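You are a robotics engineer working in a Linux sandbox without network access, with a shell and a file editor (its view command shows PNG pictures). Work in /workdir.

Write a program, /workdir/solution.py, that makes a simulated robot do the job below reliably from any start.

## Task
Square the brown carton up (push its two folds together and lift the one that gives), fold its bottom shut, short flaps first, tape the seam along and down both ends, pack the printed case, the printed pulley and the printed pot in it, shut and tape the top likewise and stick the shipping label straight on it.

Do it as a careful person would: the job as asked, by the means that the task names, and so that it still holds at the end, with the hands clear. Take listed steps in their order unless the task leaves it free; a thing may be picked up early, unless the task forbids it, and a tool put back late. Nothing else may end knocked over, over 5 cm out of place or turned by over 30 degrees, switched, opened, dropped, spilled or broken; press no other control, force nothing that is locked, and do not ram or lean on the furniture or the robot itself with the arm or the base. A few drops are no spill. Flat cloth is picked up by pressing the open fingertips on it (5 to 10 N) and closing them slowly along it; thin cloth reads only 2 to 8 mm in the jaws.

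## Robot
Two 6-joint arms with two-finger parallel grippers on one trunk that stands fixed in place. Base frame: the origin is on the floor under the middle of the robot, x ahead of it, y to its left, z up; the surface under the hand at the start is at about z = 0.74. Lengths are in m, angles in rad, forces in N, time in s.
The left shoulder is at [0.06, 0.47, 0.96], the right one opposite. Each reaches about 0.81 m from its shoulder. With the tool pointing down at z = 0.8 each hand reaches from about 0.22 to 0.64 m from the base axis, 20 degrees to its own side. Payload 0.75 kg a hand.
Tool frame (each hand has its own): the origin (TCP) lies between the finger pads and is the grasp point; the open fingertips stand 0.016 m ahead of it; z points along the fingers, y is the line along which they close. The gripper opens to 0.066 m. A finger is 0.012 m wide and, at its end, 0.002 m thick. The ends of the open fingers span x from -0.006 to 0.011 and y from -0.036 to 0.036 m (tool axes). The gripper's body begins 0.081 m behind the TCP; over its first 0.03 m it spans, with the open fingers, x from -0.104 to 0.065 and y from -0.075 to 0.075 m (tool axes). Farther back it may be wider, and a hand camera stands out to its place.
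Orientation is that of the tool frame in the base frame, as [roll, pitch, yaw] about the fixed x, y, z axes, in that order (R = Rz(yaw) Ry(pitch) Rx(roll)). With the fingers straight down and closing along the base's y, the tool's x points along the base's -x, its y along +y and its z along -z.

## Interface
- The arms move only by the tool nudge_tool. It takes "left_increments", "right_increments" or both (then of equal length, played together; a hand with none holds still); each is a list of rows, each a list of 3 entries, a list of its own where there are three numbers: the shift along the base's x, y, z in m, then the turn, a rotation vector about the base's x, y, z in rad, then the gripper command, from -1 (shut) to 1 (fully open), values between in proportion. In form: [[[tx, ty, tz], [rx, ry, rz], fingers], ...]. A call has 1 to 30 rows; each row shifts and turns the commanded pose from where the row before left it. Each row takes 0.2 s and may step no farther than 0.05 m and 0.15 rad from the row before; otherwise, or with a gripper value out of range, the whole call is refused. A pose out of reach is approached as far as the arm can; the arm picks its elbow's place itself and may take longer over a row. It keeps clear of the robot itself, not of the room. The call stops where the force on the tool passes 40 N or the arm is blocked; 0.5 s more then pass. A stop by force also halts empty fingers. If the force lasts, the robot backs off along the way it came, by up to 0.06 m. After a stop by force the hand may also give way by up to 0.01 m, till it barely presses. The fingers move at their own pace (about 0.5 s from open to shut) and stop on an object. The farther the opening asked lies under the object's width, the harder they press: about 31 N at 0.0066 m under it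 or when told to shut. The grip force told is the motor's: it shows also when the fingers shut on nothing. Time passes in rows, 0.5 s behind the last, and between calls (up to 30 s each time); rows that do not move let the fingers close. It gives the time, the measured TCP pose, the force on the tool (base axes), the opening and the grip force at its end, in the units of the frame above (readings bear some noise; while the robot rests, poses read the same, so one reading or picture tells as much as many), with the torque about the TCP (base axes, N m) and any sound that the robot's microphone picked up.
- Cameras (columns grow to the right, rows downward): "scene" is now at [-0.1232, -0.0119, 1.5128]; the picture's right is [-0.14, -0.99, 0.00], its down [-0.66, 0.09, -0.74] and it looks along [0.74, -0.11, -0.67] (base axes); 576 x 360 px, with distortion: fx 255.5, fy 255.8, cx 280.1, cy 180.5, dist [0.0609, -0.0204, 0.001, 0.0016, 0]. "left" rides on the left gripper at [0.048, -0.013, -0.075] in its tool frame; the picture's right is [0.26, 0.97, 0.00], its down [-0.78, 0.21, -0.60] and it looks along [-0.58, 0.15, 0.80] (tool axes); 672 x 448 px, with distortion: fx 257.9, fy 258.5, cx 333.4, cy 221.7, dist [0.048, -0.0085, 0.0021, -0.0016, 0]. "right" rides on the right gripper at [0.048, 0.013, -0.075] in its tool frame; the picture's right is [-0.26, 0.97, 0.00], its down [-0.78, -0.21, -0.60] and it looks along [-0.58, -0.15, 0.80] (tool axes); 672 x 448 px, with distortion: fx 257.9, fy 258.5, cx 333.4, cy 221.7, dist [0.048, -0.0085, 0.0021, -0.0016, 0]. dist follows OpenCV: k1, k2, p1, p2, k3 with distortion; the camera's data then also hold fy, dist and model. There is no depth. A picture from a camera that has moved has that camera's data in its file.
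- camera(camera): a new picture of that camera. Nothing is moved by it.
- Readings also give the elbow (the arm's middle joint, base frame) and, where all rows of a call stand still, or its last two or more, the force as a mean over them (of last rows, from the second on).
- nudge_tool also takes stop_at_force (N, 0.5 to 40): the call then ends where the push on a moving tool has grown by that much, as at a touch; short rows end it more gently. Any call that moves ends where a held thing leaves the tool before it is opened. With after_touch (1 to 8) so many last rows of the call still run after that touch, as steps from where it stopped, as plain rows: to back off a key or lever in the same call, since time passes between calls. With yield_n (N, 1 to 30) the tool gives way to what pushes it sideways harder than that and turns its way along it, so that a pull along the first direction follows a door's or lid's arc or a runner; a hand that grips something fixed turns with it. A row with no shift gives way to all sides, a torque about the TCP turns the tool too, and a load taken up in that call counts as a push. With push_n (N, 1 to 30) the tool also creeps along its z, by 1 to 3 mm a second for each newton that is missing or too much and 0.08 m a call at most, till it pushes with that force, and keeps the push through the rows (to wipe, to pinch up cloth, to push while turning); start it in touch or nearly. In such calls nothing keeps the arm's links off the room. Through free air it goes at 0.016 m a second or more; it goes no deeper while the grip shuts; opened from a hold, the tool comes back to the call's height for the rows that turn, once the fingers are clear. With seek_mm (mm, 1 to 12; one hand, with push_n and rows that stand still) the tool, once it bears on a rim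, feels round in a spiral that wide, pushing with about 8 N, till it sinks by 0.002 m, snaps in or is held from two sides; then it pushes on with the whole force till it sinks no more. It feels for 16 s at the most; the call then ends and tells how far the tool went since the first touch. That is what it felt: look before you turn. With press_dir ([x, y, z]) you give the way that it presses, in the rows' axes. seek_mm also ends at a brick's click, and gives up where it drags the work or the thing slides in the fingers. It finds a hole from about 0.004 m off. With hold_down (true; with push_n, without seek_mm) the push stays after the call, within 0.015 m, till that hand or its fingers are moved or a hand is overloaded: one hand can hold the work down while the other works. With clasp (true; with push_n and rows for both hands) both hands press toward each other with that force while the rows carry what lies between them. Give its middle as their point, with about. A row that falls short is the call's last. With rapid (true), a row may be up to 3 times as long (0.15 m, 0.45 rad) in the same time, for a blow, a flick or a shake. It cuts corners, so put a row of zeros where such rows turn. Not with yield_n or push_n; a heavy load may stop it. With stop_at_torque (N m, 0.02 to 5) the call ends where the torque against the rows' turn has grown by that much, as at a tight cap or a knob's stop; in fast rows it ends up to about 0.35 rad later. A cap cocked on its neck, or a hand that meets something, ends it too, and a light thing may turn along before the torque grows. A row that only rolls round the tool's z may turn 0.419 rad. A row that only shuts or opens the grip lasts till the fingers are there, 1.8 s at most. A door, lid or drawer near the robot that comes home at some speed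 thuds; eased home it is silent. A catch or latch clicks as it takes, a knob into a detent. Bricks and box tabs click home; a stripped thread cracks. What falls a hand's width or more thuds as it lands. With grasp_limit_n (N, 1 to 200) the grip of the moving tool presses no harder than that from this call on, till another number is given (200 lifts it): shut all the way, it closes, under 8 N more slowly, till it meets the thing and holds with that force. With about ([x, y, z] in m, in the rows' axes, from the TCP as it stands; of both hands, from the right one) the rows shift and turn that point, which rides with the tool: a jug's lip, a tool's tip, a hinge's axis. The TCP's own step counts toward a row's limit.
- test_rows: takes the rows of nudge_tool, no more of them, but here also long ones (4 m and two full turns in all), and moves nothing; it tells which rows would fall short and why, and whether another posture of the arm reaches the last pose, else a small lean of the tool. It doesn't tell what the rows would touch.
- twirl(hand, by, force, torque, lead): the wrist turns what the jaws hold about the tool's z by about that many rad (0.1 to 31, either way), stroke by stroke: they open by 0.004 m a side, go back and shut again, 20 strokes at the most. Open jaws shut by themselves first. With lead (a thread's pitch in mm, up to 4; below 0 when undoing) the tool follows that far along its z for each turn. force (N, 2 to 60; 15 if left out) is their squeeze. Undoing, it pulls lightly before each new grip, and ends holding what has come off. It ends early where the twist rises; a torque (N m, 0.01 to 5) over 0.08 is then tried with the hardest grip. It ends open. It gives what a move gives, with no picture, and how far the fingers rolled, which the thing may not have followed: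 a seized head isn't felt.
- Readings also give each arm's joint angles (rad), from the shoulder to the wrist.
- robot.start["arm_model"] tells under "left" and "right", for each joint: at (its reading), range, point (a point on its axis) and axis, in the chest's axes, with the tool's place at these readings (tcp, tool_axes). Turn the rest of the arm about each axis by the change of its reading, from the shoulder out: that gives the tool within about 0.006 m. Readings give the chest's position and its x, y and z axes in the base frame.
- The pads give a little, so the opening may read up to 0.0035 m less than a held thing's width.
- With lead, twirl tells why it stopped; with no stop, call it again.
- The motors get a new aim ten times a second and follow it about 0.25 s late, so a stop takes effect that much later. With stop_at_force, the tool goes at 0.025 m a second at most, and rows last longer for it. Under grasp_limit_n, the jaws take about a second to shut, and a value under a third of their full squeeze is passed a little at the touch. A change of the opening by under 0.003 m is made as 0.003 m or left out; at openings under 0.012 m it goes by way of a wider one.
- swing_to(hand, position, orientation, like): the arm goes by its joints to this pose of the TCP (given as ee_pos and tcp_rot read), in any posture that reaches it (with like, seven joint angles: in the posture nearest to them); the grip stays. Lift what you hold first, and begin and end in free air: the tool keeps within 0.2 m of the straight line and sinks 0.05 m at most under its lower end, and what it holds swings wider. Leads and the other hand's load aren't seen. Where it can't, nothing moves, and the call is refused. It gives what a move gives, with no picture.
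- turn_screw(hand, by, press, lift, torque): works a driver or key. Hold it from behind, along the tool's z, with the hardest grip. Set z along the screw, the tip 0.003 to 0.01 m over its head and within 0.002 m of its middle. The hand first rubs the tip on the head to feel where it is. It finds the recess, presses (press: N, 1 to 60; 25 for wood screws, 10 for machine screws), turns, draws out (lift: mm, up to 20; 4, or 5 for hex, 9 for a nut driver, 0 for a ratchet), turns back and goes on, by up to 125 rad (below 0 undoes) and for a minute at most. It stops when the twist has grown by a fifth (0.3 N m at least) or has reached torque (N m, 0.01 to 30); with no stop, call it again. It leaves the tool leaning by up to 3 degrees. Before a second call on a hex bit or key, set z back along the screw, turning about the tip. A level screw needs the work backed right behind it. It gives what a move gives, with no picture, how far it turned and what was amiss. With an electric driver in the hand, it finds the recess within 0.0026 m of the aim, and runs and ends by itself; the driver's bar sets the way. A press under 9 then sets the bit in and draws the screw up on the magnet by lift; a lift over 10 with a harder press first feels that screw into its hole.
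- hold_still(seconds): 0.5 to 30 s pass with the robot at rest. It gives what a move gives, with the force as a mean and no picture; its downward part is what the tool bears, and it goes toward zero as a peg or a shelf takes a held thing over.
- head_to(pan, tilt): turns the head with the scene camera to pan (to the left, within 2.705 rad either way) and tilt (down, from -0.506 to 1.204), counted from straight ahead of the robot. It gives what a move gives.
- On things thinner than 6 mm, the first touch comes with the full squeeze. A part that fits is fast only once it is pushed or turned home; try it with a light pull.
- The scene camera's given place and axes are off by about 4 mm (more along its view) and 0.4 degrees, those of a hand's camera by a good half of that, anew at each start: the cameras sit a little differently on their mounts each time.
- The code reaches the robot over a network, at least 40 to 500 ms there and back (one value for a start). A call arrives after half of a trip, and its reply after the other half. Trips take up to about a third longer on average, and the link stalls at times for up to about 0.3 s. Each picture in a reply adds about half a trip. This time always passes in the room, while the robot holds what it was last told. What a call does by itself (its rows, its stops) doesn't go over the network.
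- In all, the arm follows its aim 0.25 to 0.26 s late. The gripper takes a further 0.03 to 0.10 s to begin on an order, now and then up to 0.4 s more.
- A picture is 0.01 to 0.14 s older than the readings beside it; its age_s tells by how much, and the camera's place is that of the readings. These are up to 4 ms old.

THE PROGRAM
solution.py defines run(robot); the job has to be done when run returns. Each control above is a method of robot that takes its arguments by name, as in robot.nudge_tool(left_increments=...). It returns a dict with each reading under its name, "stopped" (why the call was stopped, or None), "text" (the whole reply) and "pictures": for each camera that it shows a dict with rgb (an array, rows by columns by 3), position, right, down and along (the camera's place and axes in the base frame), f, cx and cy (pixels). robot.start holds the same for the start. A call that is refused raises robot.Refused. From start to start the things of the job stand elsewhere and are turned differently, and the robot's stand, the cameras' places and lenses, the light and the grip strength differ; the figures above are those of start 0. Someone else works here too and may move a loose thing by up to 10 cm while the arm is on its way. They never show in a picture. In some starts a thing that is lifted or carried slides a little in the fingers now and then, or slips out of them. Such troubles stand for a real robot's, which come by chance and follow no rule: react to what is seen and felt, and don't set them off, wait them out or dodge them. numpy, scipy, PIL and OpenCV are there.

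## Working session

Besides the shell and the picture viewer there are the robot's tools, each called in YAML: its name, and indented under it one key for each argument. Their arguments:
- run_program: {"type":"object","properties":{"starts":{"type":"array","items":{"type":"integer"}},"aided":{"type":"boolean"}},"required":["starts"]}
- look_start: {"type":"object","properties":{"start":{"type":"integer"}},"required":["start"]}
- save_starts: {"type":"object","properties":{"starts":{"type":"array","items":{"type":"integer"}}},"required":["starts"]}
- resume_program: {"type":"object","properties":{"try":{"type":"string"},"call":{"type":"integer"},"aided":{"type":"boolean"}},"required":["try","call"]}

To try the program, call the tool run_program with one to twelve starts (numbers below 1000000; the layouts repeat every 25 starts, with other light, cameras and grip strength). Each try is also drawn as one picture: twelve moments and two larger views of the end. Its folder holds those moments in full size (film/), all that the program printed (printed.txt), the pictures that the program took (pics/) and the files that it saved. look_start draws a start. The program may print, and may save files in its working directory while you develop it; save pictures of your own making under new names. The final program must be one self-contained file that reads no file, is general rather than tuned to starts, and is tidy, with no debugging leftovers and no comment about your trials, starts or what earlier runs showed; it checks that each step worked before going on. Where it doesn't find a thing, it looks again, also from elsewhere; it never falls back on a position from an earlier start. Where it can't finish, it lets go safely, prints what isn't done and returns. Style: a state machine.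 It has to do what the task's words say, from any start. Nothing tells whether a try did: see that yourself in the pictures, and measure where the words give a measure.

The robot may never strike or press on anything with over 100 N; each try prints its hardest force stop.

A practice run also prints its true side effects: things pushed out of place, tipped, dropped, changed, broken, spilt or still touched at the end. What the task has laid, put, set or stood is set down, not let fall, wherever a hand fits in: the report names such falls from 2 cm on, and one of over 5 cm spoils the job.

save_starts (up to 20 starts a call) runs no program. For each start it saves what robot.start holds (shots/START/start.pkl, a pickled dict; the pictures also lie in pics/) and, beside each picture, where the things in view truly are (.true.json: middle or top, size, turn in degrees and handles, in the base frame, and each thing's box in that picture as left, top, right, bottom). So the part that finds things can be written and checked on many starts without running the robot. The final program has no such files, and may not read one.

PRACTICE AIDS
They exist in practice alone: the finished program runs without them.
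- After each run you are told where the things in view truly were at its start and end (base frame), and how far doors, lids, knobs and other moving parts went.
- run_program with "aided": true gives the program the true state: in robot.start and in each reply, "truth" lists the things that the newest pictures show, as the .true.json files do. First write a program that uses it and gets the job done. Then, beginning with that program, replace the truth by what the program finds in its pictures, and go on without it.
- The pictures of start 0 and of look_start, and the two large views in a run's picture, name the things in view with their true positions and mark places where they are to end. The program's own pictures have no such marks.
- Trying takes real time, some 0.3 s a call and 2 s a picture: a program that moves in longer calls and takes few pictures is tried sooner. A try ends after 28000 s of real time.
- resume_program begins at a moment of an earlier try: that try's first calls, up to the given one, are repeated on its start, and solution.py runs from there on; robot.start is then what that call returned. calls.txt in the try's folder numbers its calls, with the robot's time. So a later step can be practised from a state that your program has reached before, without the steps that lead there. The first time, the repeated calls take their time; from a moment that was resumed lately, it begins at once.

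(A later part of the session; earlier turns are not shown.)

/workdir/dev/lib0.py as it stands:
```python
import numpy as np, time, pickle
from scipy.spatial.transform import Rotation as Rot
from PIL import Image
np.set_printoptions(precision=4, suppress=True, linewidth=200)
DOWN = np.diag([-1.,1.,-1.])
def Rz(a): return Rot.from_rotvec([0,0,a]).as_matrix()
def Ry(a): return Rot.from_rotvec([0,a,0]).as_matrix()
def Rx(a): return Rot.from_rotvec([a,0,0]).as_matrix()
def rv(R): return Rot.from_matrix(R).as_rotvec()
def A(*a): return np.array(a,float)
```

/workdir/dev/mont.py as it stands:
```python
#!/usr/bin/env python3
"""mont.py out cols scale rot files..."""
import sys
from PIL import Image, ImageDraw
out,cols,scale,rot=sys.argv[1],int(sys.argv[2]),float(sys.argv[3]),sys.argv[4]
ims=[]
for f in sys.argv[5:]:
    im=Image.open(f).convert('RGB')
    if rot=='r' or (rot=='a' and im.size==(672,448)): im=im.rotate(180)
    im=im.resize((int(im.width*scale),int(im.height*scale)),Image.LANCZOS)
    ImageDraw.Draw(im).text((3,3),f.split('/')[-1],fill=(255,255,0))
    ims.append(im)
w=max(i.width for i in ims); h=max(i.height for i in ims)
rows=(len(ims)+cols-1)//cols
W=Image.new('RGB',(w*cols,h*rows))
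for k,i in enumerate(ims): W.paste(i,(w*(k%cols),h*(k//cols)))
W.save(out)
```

```bash
cd /workdir; ls; ls dev; cat solution.py; echo ------; cat dev/st.py
```

```text
dev
pics
runs
shots
solution.py
start0
an1.py
an2.py
an3.py
an4.py
crop.py
dry.py
geo.py
kin.py
lay.py
lib0.py
mont.py
st.py
vis0.py
xlib.py
exec(open('/workdir/dev/st.py').read())
def run(robot):
    b=Bot(robot,('045_start26',94))
    c,R,th=b.v['cf']; R=flat(R); u=R[:,0]; t=-u; n=np.cross(Z,t); top=c*A(1,1,0)+0.92*Z
    gunpick(b); b.snap('scene','right'); gshow(b); print(wr(b,'right'))
    c,R,th=cframe(b); R=flat(R); u=R[:,0]; t=-u; n=np.cross(Z,t); top=c*A(1,1,0)+0.92*Z; expect(b,c,R,(90,90,90,90))
    D=0*Z; GP=lambda x,z,l,s=0: gunpose(top+x*t+z*Z+D,t,rad(l),rad(40),0,-0.061,True)
    b.move(right=turn_to(b,'right',GP(-0.17,0.03,3),rad(-125))); print(wr(b,'right')); b.snap('scene','left','right'); gshow(b)
------
exec(open('/workdir/dev/xlib.py').read())
TIP=A(0.004,0,0.016)
def cframe(b):
    """true carton frame: centre of the tube, columns u v w; theta"""
    S={k:b.T[k] for k in b.seen if k in b.T}
    th=b.T['left wall']['now'] if 'left wall' in S else 180-b.T['back wall']['now'] if 'back wall' in S else b.T['right wall']['now'] if 'right wall' in S else 90
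    e=A(np.cos(rad(th)),0,np.sin(rad(th))); P=[];Q=[];D=[];E=[]
    M={'front':(-0.075*e,0.0505,-X),'back':(0.075*e,0.0505,X),'left':(-0.11*X,0.0465,e),'right':(0.11*X,0.0465,-e)}
    for s_,(p,hv,ax) in M.items():
        for n,sg in (('bottom',-1),('top',1)):
            t=S.get(f'{s_} {n} flap')
            if t: P.append(p+sg*hv*Y); Q.append(t['pivot']); D.append(-sg*ax); E.append(t['axis'])
    if len(P)<2: print('  !! no frame'); return b.v['cf']
    for n in ('left wall','back wall'):
        if n in S: D.append(-Y); E.append(S[n]['axis'])
    P,Q,D,E=map(np.array,(P,Q,D,E))
    R=Rot.align_vectors(np.vstack([Q-Q.mean(0),0.05*E]),np.vstack([P-P.mean(0),0.05*D]))[0].as_matrix()
    b.v['cf']=(Q.mean(0)-R@P.mean(0),R,th); return b.v['cf']
def show(b,tag=''):
    c,R,th=cframe(b)
    fl=' '.join(n[0].upper()+':'+'/'.join((f"{b.T[k]['now']:.0f}" if k in b.seen else '?') for k in [f'{s} {n} flap' for s in('left','right','front','back')]) for n in('bottom','top'))
    F=' '.join(str(np.round(b.r[h+'_ft_force']).astype(int)) for h in H if h+'_ft_force' in b.r)
    print(f" #{b.n} {tag} th={th:.0f} c={c.round(3)} u={R[:,0].round(2)} v={R[:,1].round(2)} {fl} {F}")
def hand(tip,R,pt=TIP): return (np.array(tip)-R@pt,R)
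def sync(b,*hs):
    for h in hs or H: b.cmd[h]=(b.pose(h)[0],b.cmd[h][1])
    b.save()
def fork(d,t,side):
    z=d*np.sin(t)-Z*np.cos(t); return frame(z,x=side)
def clasp_pose(c,Rc,s,psi,beta,at=(0,0),gap=0.0,half=0.034):
    """s=-1 left wall. Fingertip line at angle psi in the (v,w) plane; beta tilts about that line."""
    u,v,w=Rc.T; n=-s*u; y=np.cos(psi)*v+np.sin(psi)*w; m=np.cross(u,y)
    z=n*np.cos(beta)-m*np.sin(beta); R=frame(z,x=-m)
    lead=A(0.004-0.005*np.sign(beta)*min(1,abs(beta)/0.2),0,0.016)
    return hand(c+s*(0.1135+gap)*u+at[0]*v+at[1]*w,R,lead)
def wr(b,h): 
    q=b.q(h); return f"{h[0]}q{q.round(1)}"
FL=np.diag([-1.,-1,1])
def flip(P):
    p,R=P; return (p+R@A(0.008,0,0),R@FL)
def margin(K,Q):
    return min((Q-K.lim[:,0]).min(),(K.lim[:,1]-Q).min(),Q[:,2].min()-0.55,np.abs(Q[:,4]).min())
def dense(path):
    out=[path[0]]
    for (p,R),(p1,R1) in zip(path,path[1:]):
        a=rv(R1@R.T); n=int(max(np.linalg.norm(p1-p)/0.05,np.linalg.norm(a)/0.2))+1
        out+=[(p+(p1-p)*i/n,Rot.from_rotvec(a*i/n).as_matrix()@R) for i in range(1,n+1)]
    return out
def pick(b,h,path,verbose=True):
    K=b.K[h]; best=None; q0=b.q(h); path=dense(path)
    for q in iks(K,*path[0]):
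        e,Q=track(K,path,q); m=margin(K,Q) if e<1e-3 else -1-e
        sc=min(m,0.3)*20-np.abs(q-q0)[3:].sum()*0.3-(q[4]*q0[4]<0)
        if best is None or sc>best[0]: best=(sc,q,m,Q[-1])
    if best is None: print('  !! no IK',h,path[0][0]); return None
    if verbose or best[2]<0.1: print(f'  pick {h} m={best[2]:.2f} q={best[1].round(1)}->{best[3].round(1)}')
    return best[1]
def enter(b,g=None,quiet=True,**paths):
    W={}; Qs={}
    for h,path in paths.items():
        Qs[h]=q=pick(b,h,path,False); W[h]=b.route(h,*path[0],q)
    n=max(len(w) for w in W.values())
    for h in W: W[h]=W[h]+[W[h][-1]]*(n-len(W[h]))
    b.move(**W,g=g,quiet=quiet,check=False)
    for h in W:
        if Qs[h] is not None and np.abs(b.q(h)-Qs[h]).max()>0.25: print('  !! posture',h,b.q(h).round(2),Qs[h].round(2))
CREASE=[(-0.035,0.06),(0.0,0.055),(0.03,0.042),(0.04,0.012),(0.034,-0.03)]
def crease(c,Rc,s,e,Rt,dw=0.0,pts=CREASE):
    """inner fingertip over the short flap of side s at end e"""
    u,v,w=Rc.T; inner=A(0.004,-s*np.sign(Rt[:,1]@u)*0.034,0.016)
    return [hand(c+s*(0.11-d)*u+e*(0.0465+h)*v+dw*w,Rt,inner) for d,h in pts]
def bias(b,h,pose,n=1):
    b.move(**{h:pose},quiet=True)
    d=pose[0]-b.pose(h)[0]; b.move(**{h:(pose[0]+d,pose[1])},quiet=True); return d
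def sh(P,d): return [(p+d,R) for p,R in P]

def pick(b,h,path,verbose=True):
    K=b.K[h]; best=None; q0=b.q(h); path=dense(path)
    for q in iks(K,*path[0]):
        e,Q=track(K,path,q); m=margin(K,Q) if e<1e-3 else -1-e
        sc=min(m,0.3)*20-np.abs(q-q0)[3:].sum()*0.15-(q[4]*q0[4]<0)
        if best is None or sc>best[0]: best=(sc,q,m,Q[-1])
    if best is None: raise SystemExit(f'no IK {h} {path[0][0]}')
    if verbose or best[2]<0.1: print(f'  pick {h} m={best[2]:.2f} q={best[1].round(1)}->{best[3].round(1)}')
    return best[1]
def enter(b,g=None,quiet=True,**paths):
    W={}; Qs={}
    for h,path in paths.items():
        Qs[h]=q=pick(b,h,path,False)
        if q[4]*b.q(h)[4]<0: b.swing(h,*path[0],q); W[h]=[path[0]]
        else: W[h]=b.route(h,*path[0],q)
    n=max(len(w) for w in W.values())
    for h in W: W[h]=W[h]+[W[h][-1]]*(n-len(W[h]))
    b.move(**W,g=g,quiet=quiet,check=False)
    for h in W:
        if np.abs(b.q(h)-Qs[h]).max()>0.35: print('  !! posture',h,b.q(h).round(2),Qs[h].round(2)); raise Abort
class Abort(Exception): pass
def carry(b,c,d,a,n,F=5):
    r=rows(d,n,b.g['right'],a); ab=c-b.pose('right')[0]
    x=b.raw(left_increments=r,right_increments=r,push_n=F,clasp=True,about=[float(t) for t in ab])
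    Ra=Rot.from_rotvec(a).as_matrix()
    for h in H: b.cmd[h]=(b.pose(h)[0],Ra@b.cmd[h][1])
    b.save()
    for l in x['text'].split('\n'):
        if l and not l.startswith(('left_','right_','time_s','chest','head pan','left joints','right joints','stopped in','stops so far')): print('  >>',l)
def flat(R):
    u=unit(R[:,0]*A(1,1,0)); v=R[:,1]
    v=np.sign(v[2])*Z if abs(v[2])>0.7 else np.sign(v@np.cross(Z,u))*np.cross(Z,u)
    return np.column_stack([u,v,np.cross(u,v)])
S={'left':-1,'right':1}
def kpinch(c,Rc,s,az=rad(45),uu=0.065,depth=0.022,e=-1,ws=1,back=0.0,cam=1):
    u,v,w=Rc.T; z=-e*v*np.cos(az)-s*u*np.sin(az); x=cam*(s*u*np.cos(az)-e*v*np.sin(az))
    R=frame(z,x=x)
    return hand(c+s*uu*u+e*(0.126-depth)*v+ws*0.0768*w-back*z,R,A(0.004,0,0.008))
GRIP=A(-0.06,-0.016,0)
def gunpose(roller,t,lean,tilt=rad(41),side=0.0):
    """tool pose with the roller's centre at a point, the handle leaning ahead by lean"""
    G=rot(t,side)@gunframe(t,-Z,-lean)
    return (roller+G@(GRIP-ROLLER),G@tool_in_gun(tilt))
def best(b,h,path):
    K=b.K[h]; path=dense(path); o=[]
    for q in iks(K,*path[0]):
        e,Q=track(K,path,q)
        if e<1e-3: o.append((float(round(margin(K,Q),2)),q.round(1),Q[-1].round(1)))
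    return max(o,key=lambda x:x[0]) if o else None
def lying(yaw): u=A(np.cos(yaw),np.sin(yaw),0); return np.column_stack([u,np.cross(Z,u),Z])
def yawof(R): return np.arctan2(R[1,0],R[0,0])
def tipup(c,R,c1,yaw1,k,z):
    f=min(k,90)/90; p=c+(c1-c)*f; p[2]=z
    return p,Rz((yaw1-yawof(R))*f)@rot(R[:,0],-rad(k))@R
TIPUP=((0,0.8185),(0,0.87),(30,0.92),(60,0.92),(92,0.90),(92,0.86))
def standing(yaw,e=-1):
    """e=-1: bottom up"""
    u=A(np.cos(yaw),np.sin(yaw),0); return np.column_stack([u,e*Z,np.cross(u,e*Z)])
CR=[(-0.03,0.062),(0.0,0.06),(0.026,0.048),(0.04,0.025),(0.042,0.0),(0.035,-0.03)]
def crease2(top,u,s,out,lean,cam,pts=CR):
    """top: middle of the short hinges' plane. lean toward n=Z x u (positive) ; cam: side of the camera along n"""
    n=np.cross(Z,u); z=unit(-Z-s*u*np.tan(out)-n*np.tan(lean)); y=np.cross(z,n); R=frame(z,y=y*np.sign(np.cross(y,z)@n*cam))
    inner=A(0.004,-s*np.sign(R[:,1]@u)*0.034,0.016)
    return [hand(top+s*(0.11-d)*u+h*Z,R,inner) for d,h in pts]
def expect(b,*a,**k): pass
DRY=False
def gframe(b):
    G=b.T['red tape gun']; c=A(*G['centre']); d=A(*G['handles'][0])-c
    R0=b.pose('right')[1]@tool_in_gun(rad(41)).T
    R1=Rot.align_vectors([unit(d),0.01*R0[:,2]],[unit([-0.094,-0.016,0]),0.01*Z])[0].as_matrix()
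    C=[rot(d,a)@R1 for a in rad(np.arange(-40,40,0.5))]
    k=np.argmin([abs(deg(np.arccos(R[2,2]))-G['tilt'])+0.03*abs(i*0.5-40) for i,R in enumerate(C)])
    return c,C[k]
def gshow(b,tag=''):
    if DRY: print(' #',b.n,tag); return
    c,Rc,th=cframe(b); o=f' #{b.n} {tag}'
    if 'red tape gun' in b.seen:
        g,G=gframe(b); t=-unit(Rc[:,0]*A(1,1,0))*b.v.get('dir',1); n=np.cross(Z,t); top=c+0.054*Z
        r=g+G@ROLLER-top; p,R=b.pose('right'); gi=G.T@R[:,2]
        o+=f" roller t,n,z={(1e3*A(r@t,r@n,r[2])).round(0)} lean={deg(np.arctan2(-G[:,0]@t,-G[2,0])):.0f} side={deg(np.arcsin(G[2,2])):.0f} yaw={deg(np.arcsin(G[:,2]@t)):.0f} tilt={deg(np.arctan2(gi[0],-gi[2])):.0f} grip={(1e3*G.T@(p-g)).round(0)}"
    fl='/'.join((f"{b.T[k]['now']:.0f}" if k in b.seen else '?') for k in [f"{s} {b.v.get('end','bottom')} flap" for s in('left','right','front','back')])
    F=' '.join(str(np.round(b.r[h+'_ft_force']).astype(int)) for h in H if h+'_ft_force' in b.r)
    print(o,f'c={c.round(3)} y={deg(yawof(Rc)):.0f} {fl} {F}',[b.T[k] for k in b.seen if 'tape' in k and 'gun' not in k] or '')
    if 'red tape gun' in b.seen: return A(r@t,r@n,r[2])
LONG=[(-0.025,0.062),(0.0,0.06),(0.025,0.052),(0.043,0.035),(0.052,0.015),(0.053,-0.004)]
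def gunpose(roller,t,lean,tilt=rad(90),side=0.0,grip=-0.094,fl=False):
    G=rot(t,side)@gunframe(t,-Z,-lean); R=G@tool_in_gun(tilt)
    return (roller+G@(A(grip,-0.016,0)-ROLLER),R@FL if fl else R)
def az(a): return A(np.cos(a),np.sin(a),0)
def gframe(b):
    G=b.T['red tape gun']; c=A(*G['centre']); d=A(*G['handles'][0])-c
    Rt=b.pose('right')[1]@(FL if b.v.get('fl') else np.eye(3)); gy=Rt[:,1]
    R1=Rot.align_vectors([unit(d),0.01*gy],[unit([-0.094,-0.016,0]),0.01*Y])[0].as_matrix()
    C=[rot(d,a)@R1 for a in rad(np.arange(-20,20,0.5))]
    k=np.argmin([abs(deg(np.arccos(R[2,2]))-G['tilt'])+0.03*abs(i*0.5-20) for i,R in enumerate(C)])
    return c,C[k]
def gunpick(b,tau=40):
    G=b.T['red tape gun']; a=rad(G['yaw']); d=az(a); p=A(*G['handles'][0])+0.035*d; p[2]=0.766
    q1=np.arctan2(p[1]+0.47,p[0]-0.06); a=min(a,q1-rad(8)); d=az(a); Rg=T(-d,0); b.v['fl']=True; b.v['gun0']=(p,a)
    q=b.K['right'].ik(p+0.12*Z,Rg,A(q1,0.2,1.6,0,1.4,-2.9))[0]
    b.move(right=b.route('right',p+0.12*Z,Rg,q),g={'right':1},quiet=True)
    dr=bias(b,'right',(p+0.045*Z,Rg)); b.move(right=(p+dr,Rg),v=0.012); b.move(g={'right':-1})
    P=[(p+0.2*np.sin(rad(f))*Z-0.0005*f*d,rot(np.cross(Z,d),rad(max(0,f-tau)))@Rg) for f in (10,25,tau,50,60,70)]
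    b.move(right=P,v=0.012,quiet=True); b.move(right=(P[-1][0]+0.1*Z,None),v=0.02,quiet=True)
def turn_to(b,h,pose,a):
    """reach the pose by a turn of about a round the vertical"""
    p0,R0=b.cmd[h]; p1,R1=pose; e=rv(Rz(-a)@R1@R0.T); n=12
    return [(p0+(p1-p0)*(i/n)**2,Rz(a*i/n)@Rot.from_rotvec(e*i/n).as_matrix()@R0) for i in range(1,n+1)]
```

```bash
cd /workdir; cat dev/xlib.py; echo ------; cat dev/kin.py; echo -----; cat dev/dry.py; ls runs
```

```text
exec(open('/workdir/dev/lib0.py').read()); exec(open('/workdir/dev/kin.py').read())
import glob
H=('left','right'); rad=np.radians; deg=np.degrees
def unit(v): v=np.array(v,float); return v/np.linalg.norm(v)
def frame(z, x=None, y=None):
    z=unit(z)
    if x is not None:
        x=unit(np.array(x)-z*np.dot(x,z)); y=np.cross(z,x)
    else:
        y=unit(np.array(y)-z*np.dot(y,z)); x=np.cross(y,z)
    return np.column_stack([x,y,z])
def rot(ax,a): return Rot.from_rotvec(unit(ax)*a).as_matrix()
Z=A(0,0,1); X=A(1,0,0); Y=A(0,1,0)
class Bot:
    def __init__(s, robot, resume=None):
        s.robot=robot; s.r=robot.start; s.n=0; s.hist={}; s.T={}; s.v={}; s.pics={}
        if resume:
            d=pickle.load(open(f'/workdir/runs/{resume[0]}/state.pkl','rb'))
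            s.n=resume[1]; s.hist={k:v for k,v in d.items() if k<=s.n}
            s.cmd,s.g,s.model,s.v,s.T=pickle.loads(d[s.n])
        else:
            s.cmd={h:s.pose(h) for h in H}; s.g={h:1 for h in H}; s.model=robot.start['arm_model']
        s.K={h:Kin(s.model[h],A(0,0,0.96)) for h in H}
        s.note(s.r, 0)
    def note(s,r,inc=1):
        s.n+=inc
        for t in r.get('truth',[]): s.T[t['name'].replace('brown carton ','')]=t
        s.seen={t['name'].replace('brown carton ','') for t in r.get('truth',[])}
        s.save()
    def save(s):
        if 'left_joint angles' in s.r: s.v['q']={h:s.q(h) for h in H}
        s.hist[s.n]=pickle.dumps((s.cmd,s.g,s.model,s.v,s.T))
        pickle.dump(s.hist,open('state.pkl','wb'))
    def pose(s,h): return np.array(s.r[h+'_ee_pos']), Rot.from_euler('xyz', s.r[h+'_tcp_rot']).as_matrix()
    def q(s,h): return np.array(s.r[h+'_joint angles'])[Kin.IDX]
    def move(s, left=None, right=None, v=0.04, w=0.14, g=None, quiet=False, check=True, **kw):
        W={h:x for h,x in (('left',left),('right',right)) if x is not None}
        for h in W:
            if isinstance(W[h],tuple): W[h]=[W[h]]
        if g: s.g.update(g)
        for h in (g or {}):
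            if h not in W: W[h]=[(None,None)]
        m=max(len(x) for x in W.values())
        cur={h:s.cmd[h] for h in W}; P={h:[] for h in W}
        for k in range(m):
            tg={}; n=1
            for h in W:
                p,R=W[h][min(k,len(W[h])-1)]
                tg[h]=(cur[h][0] if p is None else np.array(p,float), cur[h][1] if R is None else R)
                n=int(max(n,np.ceil(np.linalg.norm(tg[h][0]-cur[h][0])/v-1e-6),np.ceil(np.linalg.norm(rv(tg[h][1]@cur[h][1].T))/w-1e-6)))
            for h in W:
                d=tg[h][0]-cur[h][0]; a=rv(tg[h][1]@cur[h][1].T)
                P[h]+=[(cur[h][0]+d*(i+1)/n, Rot.from_rotvec(a*(i+1)/n).as_matrix()@cur[h][1]) for i in range(n)]
                cur[h]=tg[h]
        for h in W:
            q=s.q(h); bad=0; el=9; wr=9
            for p,R in P[h]:
                q,e=s.K[h].ik(p,R,q); bad=max(bad,e); el=min(el,q[2]); wr=min(wr,abs(q[4]))
            if check and (bad>1e-3 or el<0.55 or wr<0.15): print('  !! IK',h,round(bad,4),'elbow',round(el,2),'wrist',round(wr,2),q.round(2))
        N=len(P[next(iter(W))])
        for i in range(0,N,30):
            rows={}
            for h in W:
                pp=[s.cmd[h]]+P[h][i:i+30]
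                rows[h+'_increments']=[[[float(x) for x in b[0]-a[0]],[float(x) for x in rv(b[1]@a[1].T)],s.g[h]] for a,b in zip(pp,pp[1:])]
            s.r=r=s.robot.nudge_tool(**rows,**kw)
            for h in W:
                seg=[s.cmd[h]]+P[h][i:i+30]
                s.cmd[h]=seg[-1]
                if r['stopped']:
                    if 'measured one' in r['stopped']: s.cmd[h]=s.pose(h)
                    else: s.cmd[h]=min(seg,key=lambda x:np.linalg.norm(x[0]-s.pose(h)[0]))
            s.note(r)
            if r['stopped']: print('  STOP',r['stopped']); break
        if not quiet:
            for h in W:
                p,R=s.pose(h)
                print(f"#{s.n} {h[0]} {p.round(3)} e{(1e3*(p-s.cmd[h][0])).round(0)} a{deg(rv(R@s.cmd[h][1].T)).round(0)} F{np.round(r[h+'_ft_force'])} w{r[h+'_gripper_width']} {r[h+'_grasp_force']}")
        for l in r['text'].split('\n'):
            if l and not l.startswith(('left_','right_','time_s','chest','head pan','left joints','right joints','stopped in','stops so far')): print('  >>',l)
        return r
    def settle(s, left=None, right=None, n=2, tol=0.002):
        W={h:x for h,x in (('left',left),('right',right)) if x is not None}
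        s.move(**W)
        for _ in range(n):
            E={h:(W[h][0]-s.pose(h)[0]) for h in W}
            if max(np.linalg.norm(e) for e in E.values())<tol: break
            s.move(**{h:(s.cmd[h][0]+E[h],None) for h in W})
    def rel(s,h,d,R=None,**kw):
        return s.move(**{h:(s.cmd[h][0]+np.array(d),None if R is None else R@s.cmd[h][1])},**kw)
    def grip(s,h,g,**kw): return s.move(g={h:g},**kw)
    def wait(s,t=1):
        s.r=s.robot.hold_still(seconds=t); s.note(s.r)
    def head(s,pan,tilt):
        s.r=s.robot.head_to(pan=pan,tilt=tilt); s.note(s.r)
    def snap(s,*cams,name=''):
        for c in cams:
            r=s.robot.camera(camera=c); s.note(r)
            p=r['pictures'][c]; f=f'{s.n:03d}{name}_{c[0]}'
            Image.fromarray(p['rgb']).save(f+'.png')
            pickle.dump(dict(pic=p,truth=r.get('truth'),r={k:v for k,v in s.r.items() if k not in('pictures','truth','text')}),open(f+'.pkl','wb'))
        return p
    def state(s):
        o=f'   #{s.n} t={s.r["time_s"]} '
        for k,t in s.T.items():
            if k not in s.seen: continue
            if 'now' in t: o+=''.join(w[0] if w!='back' else 'k' for w in k.split()).upper()+f"={t['now']:.0f} "
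            elif k.startswith(('brown','red tape')) or 'tape' in k: o+=f"[{k} {t.get('centre')} y{t.get('yaw')} t{t.get('tilt')}] "
        print(o)
def variant(n):
    import os
    for k in range(100):
        try:
            os.close(os.open(f'/tmp/var_{k}',os.O_CREAT|os.O_EXCL)); return k%n
        except FileExistsError: pass
def T(d,t): return frame(d*np.sin(t)-Z*np.cos(t), x=-d*np.cos(t)-Z*np.sin(t))
def iks(K,p,R,n=12):
    out=[]; a=np.arctan2(p[1]-K.pt[0][1],p[0]-K.pt[0][0])
    for q4,q5,q6 in [(0,1,0),(0,1,2.5),(0,1,-2.5),(0,-1,0),(0,-1,2.5),(0,-1,-2.5),(1.6,1,-1.6),(-1.6,1,1.6),(1.6,-1,-1.6),(-1.6,-1,1.6),(1.6,1,1.6),(-1.6,1,-1.6),(1.6,-1,1.6),(-1.6,-1,-1.6),(2.8,1,0),(-2.8,1,0),(2.8,-1,0),(-2.8,-1,0)]:
        q,e=K.ik(p,R,A(a,0.2,1.6,q4,q5,q6),60)
        if e<1e-4 and all(np.abs(q-o).max()>0.1 for o in out): out.append(q)
    return out
def track(K,path,q):
    worst=0; Q=[]
    for p,R in path:
        q,e=K.ik(p,R,q); worst=max(worst,e); Q.append(q)
    return worst,np.array(Q)
def _swing(s,h,p,R,like=None):
    kw={} if like is None else dict(like=[float(x) for x in np.insert(like,2,0)])
    s.r=r=s.robot.swing_to(hand=h,position=[float(x) for x in p],orientation=[float(x) for x in Rot.from_matrix(R).as_euler('xyz')],**kw)
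    s.cmd[h]=(np.array(p),R); s.note(r); pm,Rm=s.pose(h)
    print(f"#{s.n} swing {h[0]} e{(1e3*(pm-p)).round(0)} a{deg(rv(Rm@R.T)).round(0)} q{s.q(h).round(2)}",r['stopped'] or '')
Bot.swing=_swing
def gunframe(t,nin,nu):
    """gun axes for travel t, inward normal nin, pitch nu"""
    gx=nin*np.cos(nu)+t*np.sin(nu); gy=nin*np.sin(nu)-t*np.cos(nu)
    return np.column_stack([gx,gy,np.cross(gx,gy)])
def tool_in_gun(tilt):
    s_,c_=np.sin(tilt),np.cos(tilt)
    return np.column_stack([A(-c_,0,-s_),A(0,1,0),A(s_,0,-c_)])
ROLLER=A(0.141,-0.050,0)
def lookpose(h,eye,target,up=Z):
    """tool pose with the target in the free upper middle of the picture (camera side down)"""
    s_=1 if h=='left' else -1
    d=unit(np.array(target)-eye); F=frame(d,x=-np.array(up))
    dt=unit(A(-0.17,0.06*s_,1)); Ft=frame(dt,x=X)
    R=F@Ft.T
    return np.array(eye)-R@A(0.048,-0.013*s_,-0.075),R
def wristpath(K,q0,p0,p1,q1,n):
    """straight TCP line, wrist joints interpolated"""
    out=[]; q=q0.copy()
    for i in range(1,n+1):
        f=i/n; q[3:]=q0[3:]+(q1[3:]-q0[3:])*f; p=p0+(p1-p0)*f
        for _ in range(20):
            e=p-K.fk(q)[0]
            if np.linalg.norm(e)<1e-5: break
            J=K.jac(q)[:3,:3]; q[:3]+=J.T@np.linalg.solve(J@J.T+1e-4*np.eye(3),e)
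            q[2]=max(q[2],0.5)
        out.append(K.fk(q))
    return out
def _route(s,h,p,R,q1=None):
    K=s.K[h]; p0,R0=s.cmd[h]; q0,_=K.ik(p0,R0,s.q(h))
    if q1 is None:
        S=[q for q in iks(K,p,R) if q[4]*q0[4]>0]
        if not S: print('  !! no IK',h); return [(p,R)]
        q1=min(S,key=lambda q:np.abs(q-q0).sum())
    n=int(max(2,np.abs(q1-q0)[3:].max()/0.12,np.linalg.norm(p-p0)/0.04))+1
    return wristpath(K,q0,p0,np.array(p),q1,n)[:-1]+[(np.array(p),R)]
Bot.route=_route
def _go(s,left=None,right=None,**kw):
    W={h:s.route(h,*x) for h,x in (('left',left),('right',right)) if x is not None}
    return s.move(**W,**kw)
Bot.go=_go
def _raw(s,**kw):
    s.r=s.robot.nudge_tool(**kw); s.note(s.r)
    if s.r['stopped']: print('  STOP',s.r['stopped'])
    return s.r
Bot.raw=_raw
def rows(d,n,g=1,a=(0,0,0)): return [[[float(x)/n for x in d],[float(x)/n for x in a],g]]*n
------
class Kin:
    """Forward and inverse kinematics of one arm, from robot.start['arm_model']."""
    IDX = [0, 1, 3, 4, 5, 6]
    def __init__(s, m, chest):
        i = s.IDX
        s.q0 = np.array(m['at'])[i]; s.lim = np.array(m['range'])[i]
        s.pt = np.array(m['point'])[i] + chest; s.ax = np.array(m['axis'])[i]
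        s.ax /= np.linalg.norm(s.ax, axis=1)[:, None]
        s.p0 = np.array(m['tcp']) + chest
        s.R0 = Rot.from_matrix(np.array(m['tool_axes']).T).as_matrix()
        s.K = [np.array([[0,-a[2],a[1]],[a[2],0,-a[0]],[-a[1],a[0],0]]) for a in s.ax]
        s.K2 = [k@k for k in s.K]
    def chain(s, q):
        R = np.eye(3); t = np.zeros(3); P = []; X = []
        for j in range(6):
            P.append(R@s.pt[j]+t); X.append(R@s.ax[j])
            a = q[j]-s.q0[j]
            Rj = np.eye(3)+np.sin(a)*s.K[j]+(1-np.cos(a))*s.K2[j]
            t = t+R@(s.pt[j]-Rj@s.pt[j]); R = R@Rj
        return R@s.p0+t, R@s.R0, np.array(P), np.array(X)
    def fk(s, q): return s.chain(q)[:2]
    def jac(s, q):
        p, R, P, X = s.chain(q)
        return np.vstack([np.cross(X, p-P).T, X.T])
    def ik(s, p, R, q, n=40):
        q = np.array(q, float)
        for _ in range(n):
            pc, Rc, P, X = s.chain(q)
            e = np.r_[p-pc, 0.2*rv(R@Rc.T)]
            if np.linalg.norm(e) < 1e-5: break
            J = np.vstack([np.cross(X, pc-P).T, 0.2*X.T])
            d = J.T@np.linalg.solve(J@J.T+1e-5*np.eye(6), e)
            q = np.clip(q+d*min(1, 0.3/max(1e-9,np.abs(d).max())), s.lim[:,0], s.lim[:,1])
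        return q, np.linalg.norm(e)
-----
"""dry run of solution.py against a kinematic stand-in: python3 dev/dry.py TRY CALL"""
import sys,os,glob
os.makedirs('/tmp/dry',exist_ok=True); os.chdir('/tmp/dry')
exec(open('/workdir/solution.py').read()); exec(open('/workdir/dev/geo.py').read())
DRY=True
d=pickle.load(open(f'/workdir/runs/{sys.argv[1]}/state.pkl','rb')); n=int(sys.argv[2])
cmd,g,model,vv,TT=pickle.loads(d[n])
class Robot:
    def __init__(s):
        s.K={h:Kin(model[h],A(0,0,0.96)) for h in H}; s.g=dict(g); s.q={}
        for h in H:
            s.q[h]=vv['q'][h] if 'q' in vv else max(iks(s.K[h],*cmd[h]),key=lambda q:(q[4]>0)*5-abs(q[3]))
        s.c=dict(cmd); s.start=s.reply(); s.world={}
    def reply(s):
        r=dict(stopped=None,text='',time_s=0)
        for h in H:
            p,R=s.K[h].fk(s.q[h]); r.update({h+'_ee_pos':p,h+'_tcp_rot':Rot.from_matrix(R).as_euler('xyz'),h+'_ft_force':0*Z,h+'_mean force':0*Z,h+'_gripper_width':0.033*(1+s.g[h]),h+'_grasp_force':0,h+'_joint angles':np.insert(s.q[h],2,0)})
        return r
    def nudge_tool(s,left_increments=None,right_increments=None,**k):
        W={h:x for h,x in zip(H,(left_increments,right_increments)) if x}; hit={}
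        for i in range(len(next(iter(W.values())))):
            for h in W:
                d,a,s.g[h]=W[h][i]; s.c[h]=(s.c[h][0]+d,Rot.from_rotvec(a).as_matrix()@s.c[h][1])
                s.q[h],e=s.K[h].ik(*s.c[h],s.q[h])
                if e>1e-3: hit[h+' IK']=-e
                B=dict(s.world); o=H[h=='left']; po,Ro=s.c[o]
                B['o.rail']=(po+Ro@A(0,0,-0.103),Ro,A(0.022,0.075,0.022)); B['o.blk']=(po+Ro@A(-0.02,0,-0.115),Ro,A(0.085,0.024,0.045)); B['o.wr']=(po+Ro@A(0,0,-0.17),Ro,A(0.03,0.03,0.06))
                for nm,P in gripper(0.0165*(1+s.g[h])).items():
                    Pw=P@s.c[h][1].T+s.c[h][0]
                    for kk,bx in B.items():
                        x=sdist(Pw,bx)
                        if x<0.012: key=f'{h[0]}.{nm}|{kk}'; hit[key]=min(hit.get(key,1),x)
        if hit: print('      near:',' '.join(f'{k}:{1e3*x:.0f}' for k,x in hit.items()))
        return s.reply()
    def swing_to(s,hand,position,orientation,like=None):
        s.c[hand]=(A(*position),Rot.from_euler('xyz',orientation).as_matrix()); s.q[hand]=s.K[hand].ik(*s.c[hand],np.delete(like,2))[0]; return s.reply()
    def hold_still(s,seconds): return s.reply()
    def head_to(s,pan,tilt): return s.reply()
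Bot.snap=lambda s,*a,**k:None
def show(b,tag=''): print(' #',b.n,tag)
def cframe(b): return b.v['cf']
def expect(b,c,R,bot=(0,0,0,0),top=(0,0,0,0),skip=()):
    b.v['cf']=(c,R,90); b.robot.world={k:x for k,x in panels(c,R,bot,top).items() if k not in skip}
run(Robot())
003_start0
004_start0
005_start0
005_start1
005_start2
005_start3
006_start1
007_start1
008_start101
008_start26
008_start51
008_start76
009_start1
010_start1
011_start1
012_start1
012_start26
012_start51
013_start1
014_start1
015_start1
016_start1
017_start1
018_start1
018_start26
018_start51
019_start1
019_start26
019_start51
020_start26
021_start26
022_start26
023_start26
024_start26
025_start26
026_start26
027_start26
028_start26
029_start26
030_start26
031_start26
032_start26
033_start26
034_start26
035_start26
036_start26
037_start26
038_start26
039_start26
040_start26
041_start26
042_start26
043_start26
044_start26
045_start26
046_start26
047_start26
048_start26
049_start26
050_start26
```

resume_program:
  try: "runs/045_start26"
  call: 94
  aided: true

```text
start 26: the program ran to its end; ended at 168 s after 13 calls; force stops 0; side effects: carton back bottom is still touched; carton front bottom is still touched; pc gun is still touched; picture: runs/051_start26/film.png
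truly, at the start (base frame, m): brown carton middle [0.452, -0.015, 0.742], turned -88.0 degrees; printed case middle [0.542, 0.395, 0.763], turned -153.0 degrees; brown carton inside top [0.407, -0.016, 0.818], turned -88.0 degrees; printed pulley middle [0.576, 0.306, 0.764], turned -159.0 degrees; printed pot middle [0.609, 0.218, 0.769], turned -159.0 degrees; shipping label middle [0.654, -0.294, 0.815], turned -97.0 degrees; brown carton front bottom flap middle [0.363, -0.018, 0.742], turned to 0.0 degrees (shut 90.0, open 0.0); brown carton left bottom flap middle [0.366, 0.017, 0.748], turned to 0.0 degrees (shut 90.0, open 0.0); brown carton back bottom flap middle [0.368, -0.168, 0.751], turned to 0.0 degrees (shut 90.0, open 0.0); brown carton left wall middle [0.451, 0.02, 0.748], turned to 2.0 degrees (shut 90.0, open 0.0); brown carton back wall middle [0.457, -0.165, 0.751], turned to 178.0 degrees (shut 90.0, open 0.0); brown carton left top flap middle [0.535, 0.023, 0.748], turned to 0.0 degrees (shut 90.0, open 0.0); brown carton front top flap middle [0.541, -0.012, 0.742], turned to 0.0 degrees (shut 90.0, open 0.0); brown carton back top flap middle [0.546, -0.162, 0.751], turned to 0.0 degrees (shut 90.0, open 0.0); parts board middle [0.576, 0.306, 0.744], turned -159.0 degrees
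truly, at the end (base frame, m): brown carton middle [0.351, -0.147, 0.866], turned -40.0 degrees; printed case middle [0.542, 0.395, 0.763], turned -153.0 degrees; brown carton inside top [0.401, -0.088, 0.911], turned -40.0 degrees; printed pulley middle [0.576, 0.306, 0.764], turned -159.0 degrees; printed pot middle [0.609, 0.218, 0.769], turned -159.0 degrees; shipping label middle [0.654, -0.294, 0.815], turned -97.0 degrees; brown carton left bottom flap middle [0.345, -0.044, 0.912], turned to 92.3 degrees (shut 90.0, open 0.0); brown carton left wall middle [0.317, -0.018, 0.866], turned to 87.9 degrees (shut 90.0, open 0.0); red tape gun middle [0.558, -0.242, 1.091], turned -119.0 degrees; brown carton back bottom flap middle [0.43, -0.062, 0.917], turned to 90.4 degrees (shut 90.0, open 0.0); brown carton front bottom flap middle [0.376, -0.118, 0.918], turned to 88.2 degrees (shut 90.0, open 0.0); brown carton back wall middle [0.454, -0.033, 0.866], turned to 92.1 degrees (shut 90.0, open 0.0); brown carton left top flap middle [0.317, -0.018, 0.781], turned to 0.0 degrees (shut 90.0, open 0.0); brown carton right bottom flap middle [0.46, -0.136, 0.911], turned to 93.4 degrees (shut 90.0, open 0.0); brown carton front top flap middle [0.352, -0.147, 0.778], turned to 0.5 degrees (shut 90.0, open 0.0); brown carton right wall middle [0.489, -0.162, 0.866], turned to 87.9 degrees (shut 90.0, open 0.0)
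truly, parts that move: brown carton front bottom flap turns from 90 (shut) to 0 (open) degrees: 0 at the start, 0 to 90.4 on the way, 88.2 at the end; brown carton left bottom flap turns from 90 (shut) to 0 (open) degrees: 0 at the start, 0 to 92.4 on the way, 92.3 at the end; brown carton back bottom flap turns from 90 (shut) to 0 (open) degrees: 0 at the start, -1.4 to 90.4 on the way, 90.4 at the end; brown carton left wall turns from 90 (shut) to 0 (open) degrees: 2 at the start, 2 to 91.2 on the way, 87.9 at the end; brown carton back wall turns from 90 (shut) to 0 (open) degrees: 178 at the start, 88.8 to 178 on the way, 92.1 at the end; brown carton left top flap turns from 90 (shut) to 0 (open) degrees: 0 at the start, 0 to 0 on the way, 0 at the end; brown carton front top flap turns from 90 (shut) to 0 (open) degrees: 0 at the start, -3.3 to 3.2 on the way, 0.5 at the end; brown carton back top flap turns from 90 (shut) to 0 (open) degrees: 0 at the start, 0 to 7 on the way, 3.3 at the end
#98 r [ 0.428 -0.492  0.767] e[ 6.  1. 17.] a[1. 1. 1.] F[1. 1. 4.] w0.0661 0.0
#99 r [ 0.428 -0.492  0.766] e[ 6.  0. 16.] a[1. 1. 1.] F[ 2. -1.  9.] w0.0238 31.8
 #103  roller t,n,z=[-364.  296.  -45.] lean=26 side=27 yaw=-49 tilt=29 grip=[-62. -15.  -6.] c=[ 0.402 -0.09   0.867] y=-40 92/93/88/90 [-4  1 18] [  0   0 -10] 
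rq[-0.1  0.3  1.3  0.1  2.1 -3. ]
#104 r [ 0.557 -0.217  1.154] e[ 6. -3.  1.] a[-1.  1. -0.] F[-12.  -5.  -9.] w0.0216 32.4
rq[ 0.3  0.2  1.2  0.4  1.  -0.6]
 #107  roller t,n,z=[-177.   49.   30.] lean=4 side=14 yaw=2 tilt=27 grip=[-67. -13.  -2.] c=[ 0.402 -0.09   0.866] y=-40 92/93/88/90 [-4  2 17] [-12  -5  -9]
```

```bash
cd /workdir; ls runs/051_start26; python3 dev/mont.py /tmp/m.png 2 1.3 0 runs/051_start26/*_s.png runs/051_start26/*_l.png runs/051_start26/107_r.png
```

```text
102_s.pkl
102_s.png
103_r.pkl
103_r.png
105_s.pkl
105_s.png
106_l.pkl
106_l.png
107_r.pkl
107_r.png
calls.txt
film
film.png
pics
printed.txt
solution.py
state.pkl
```

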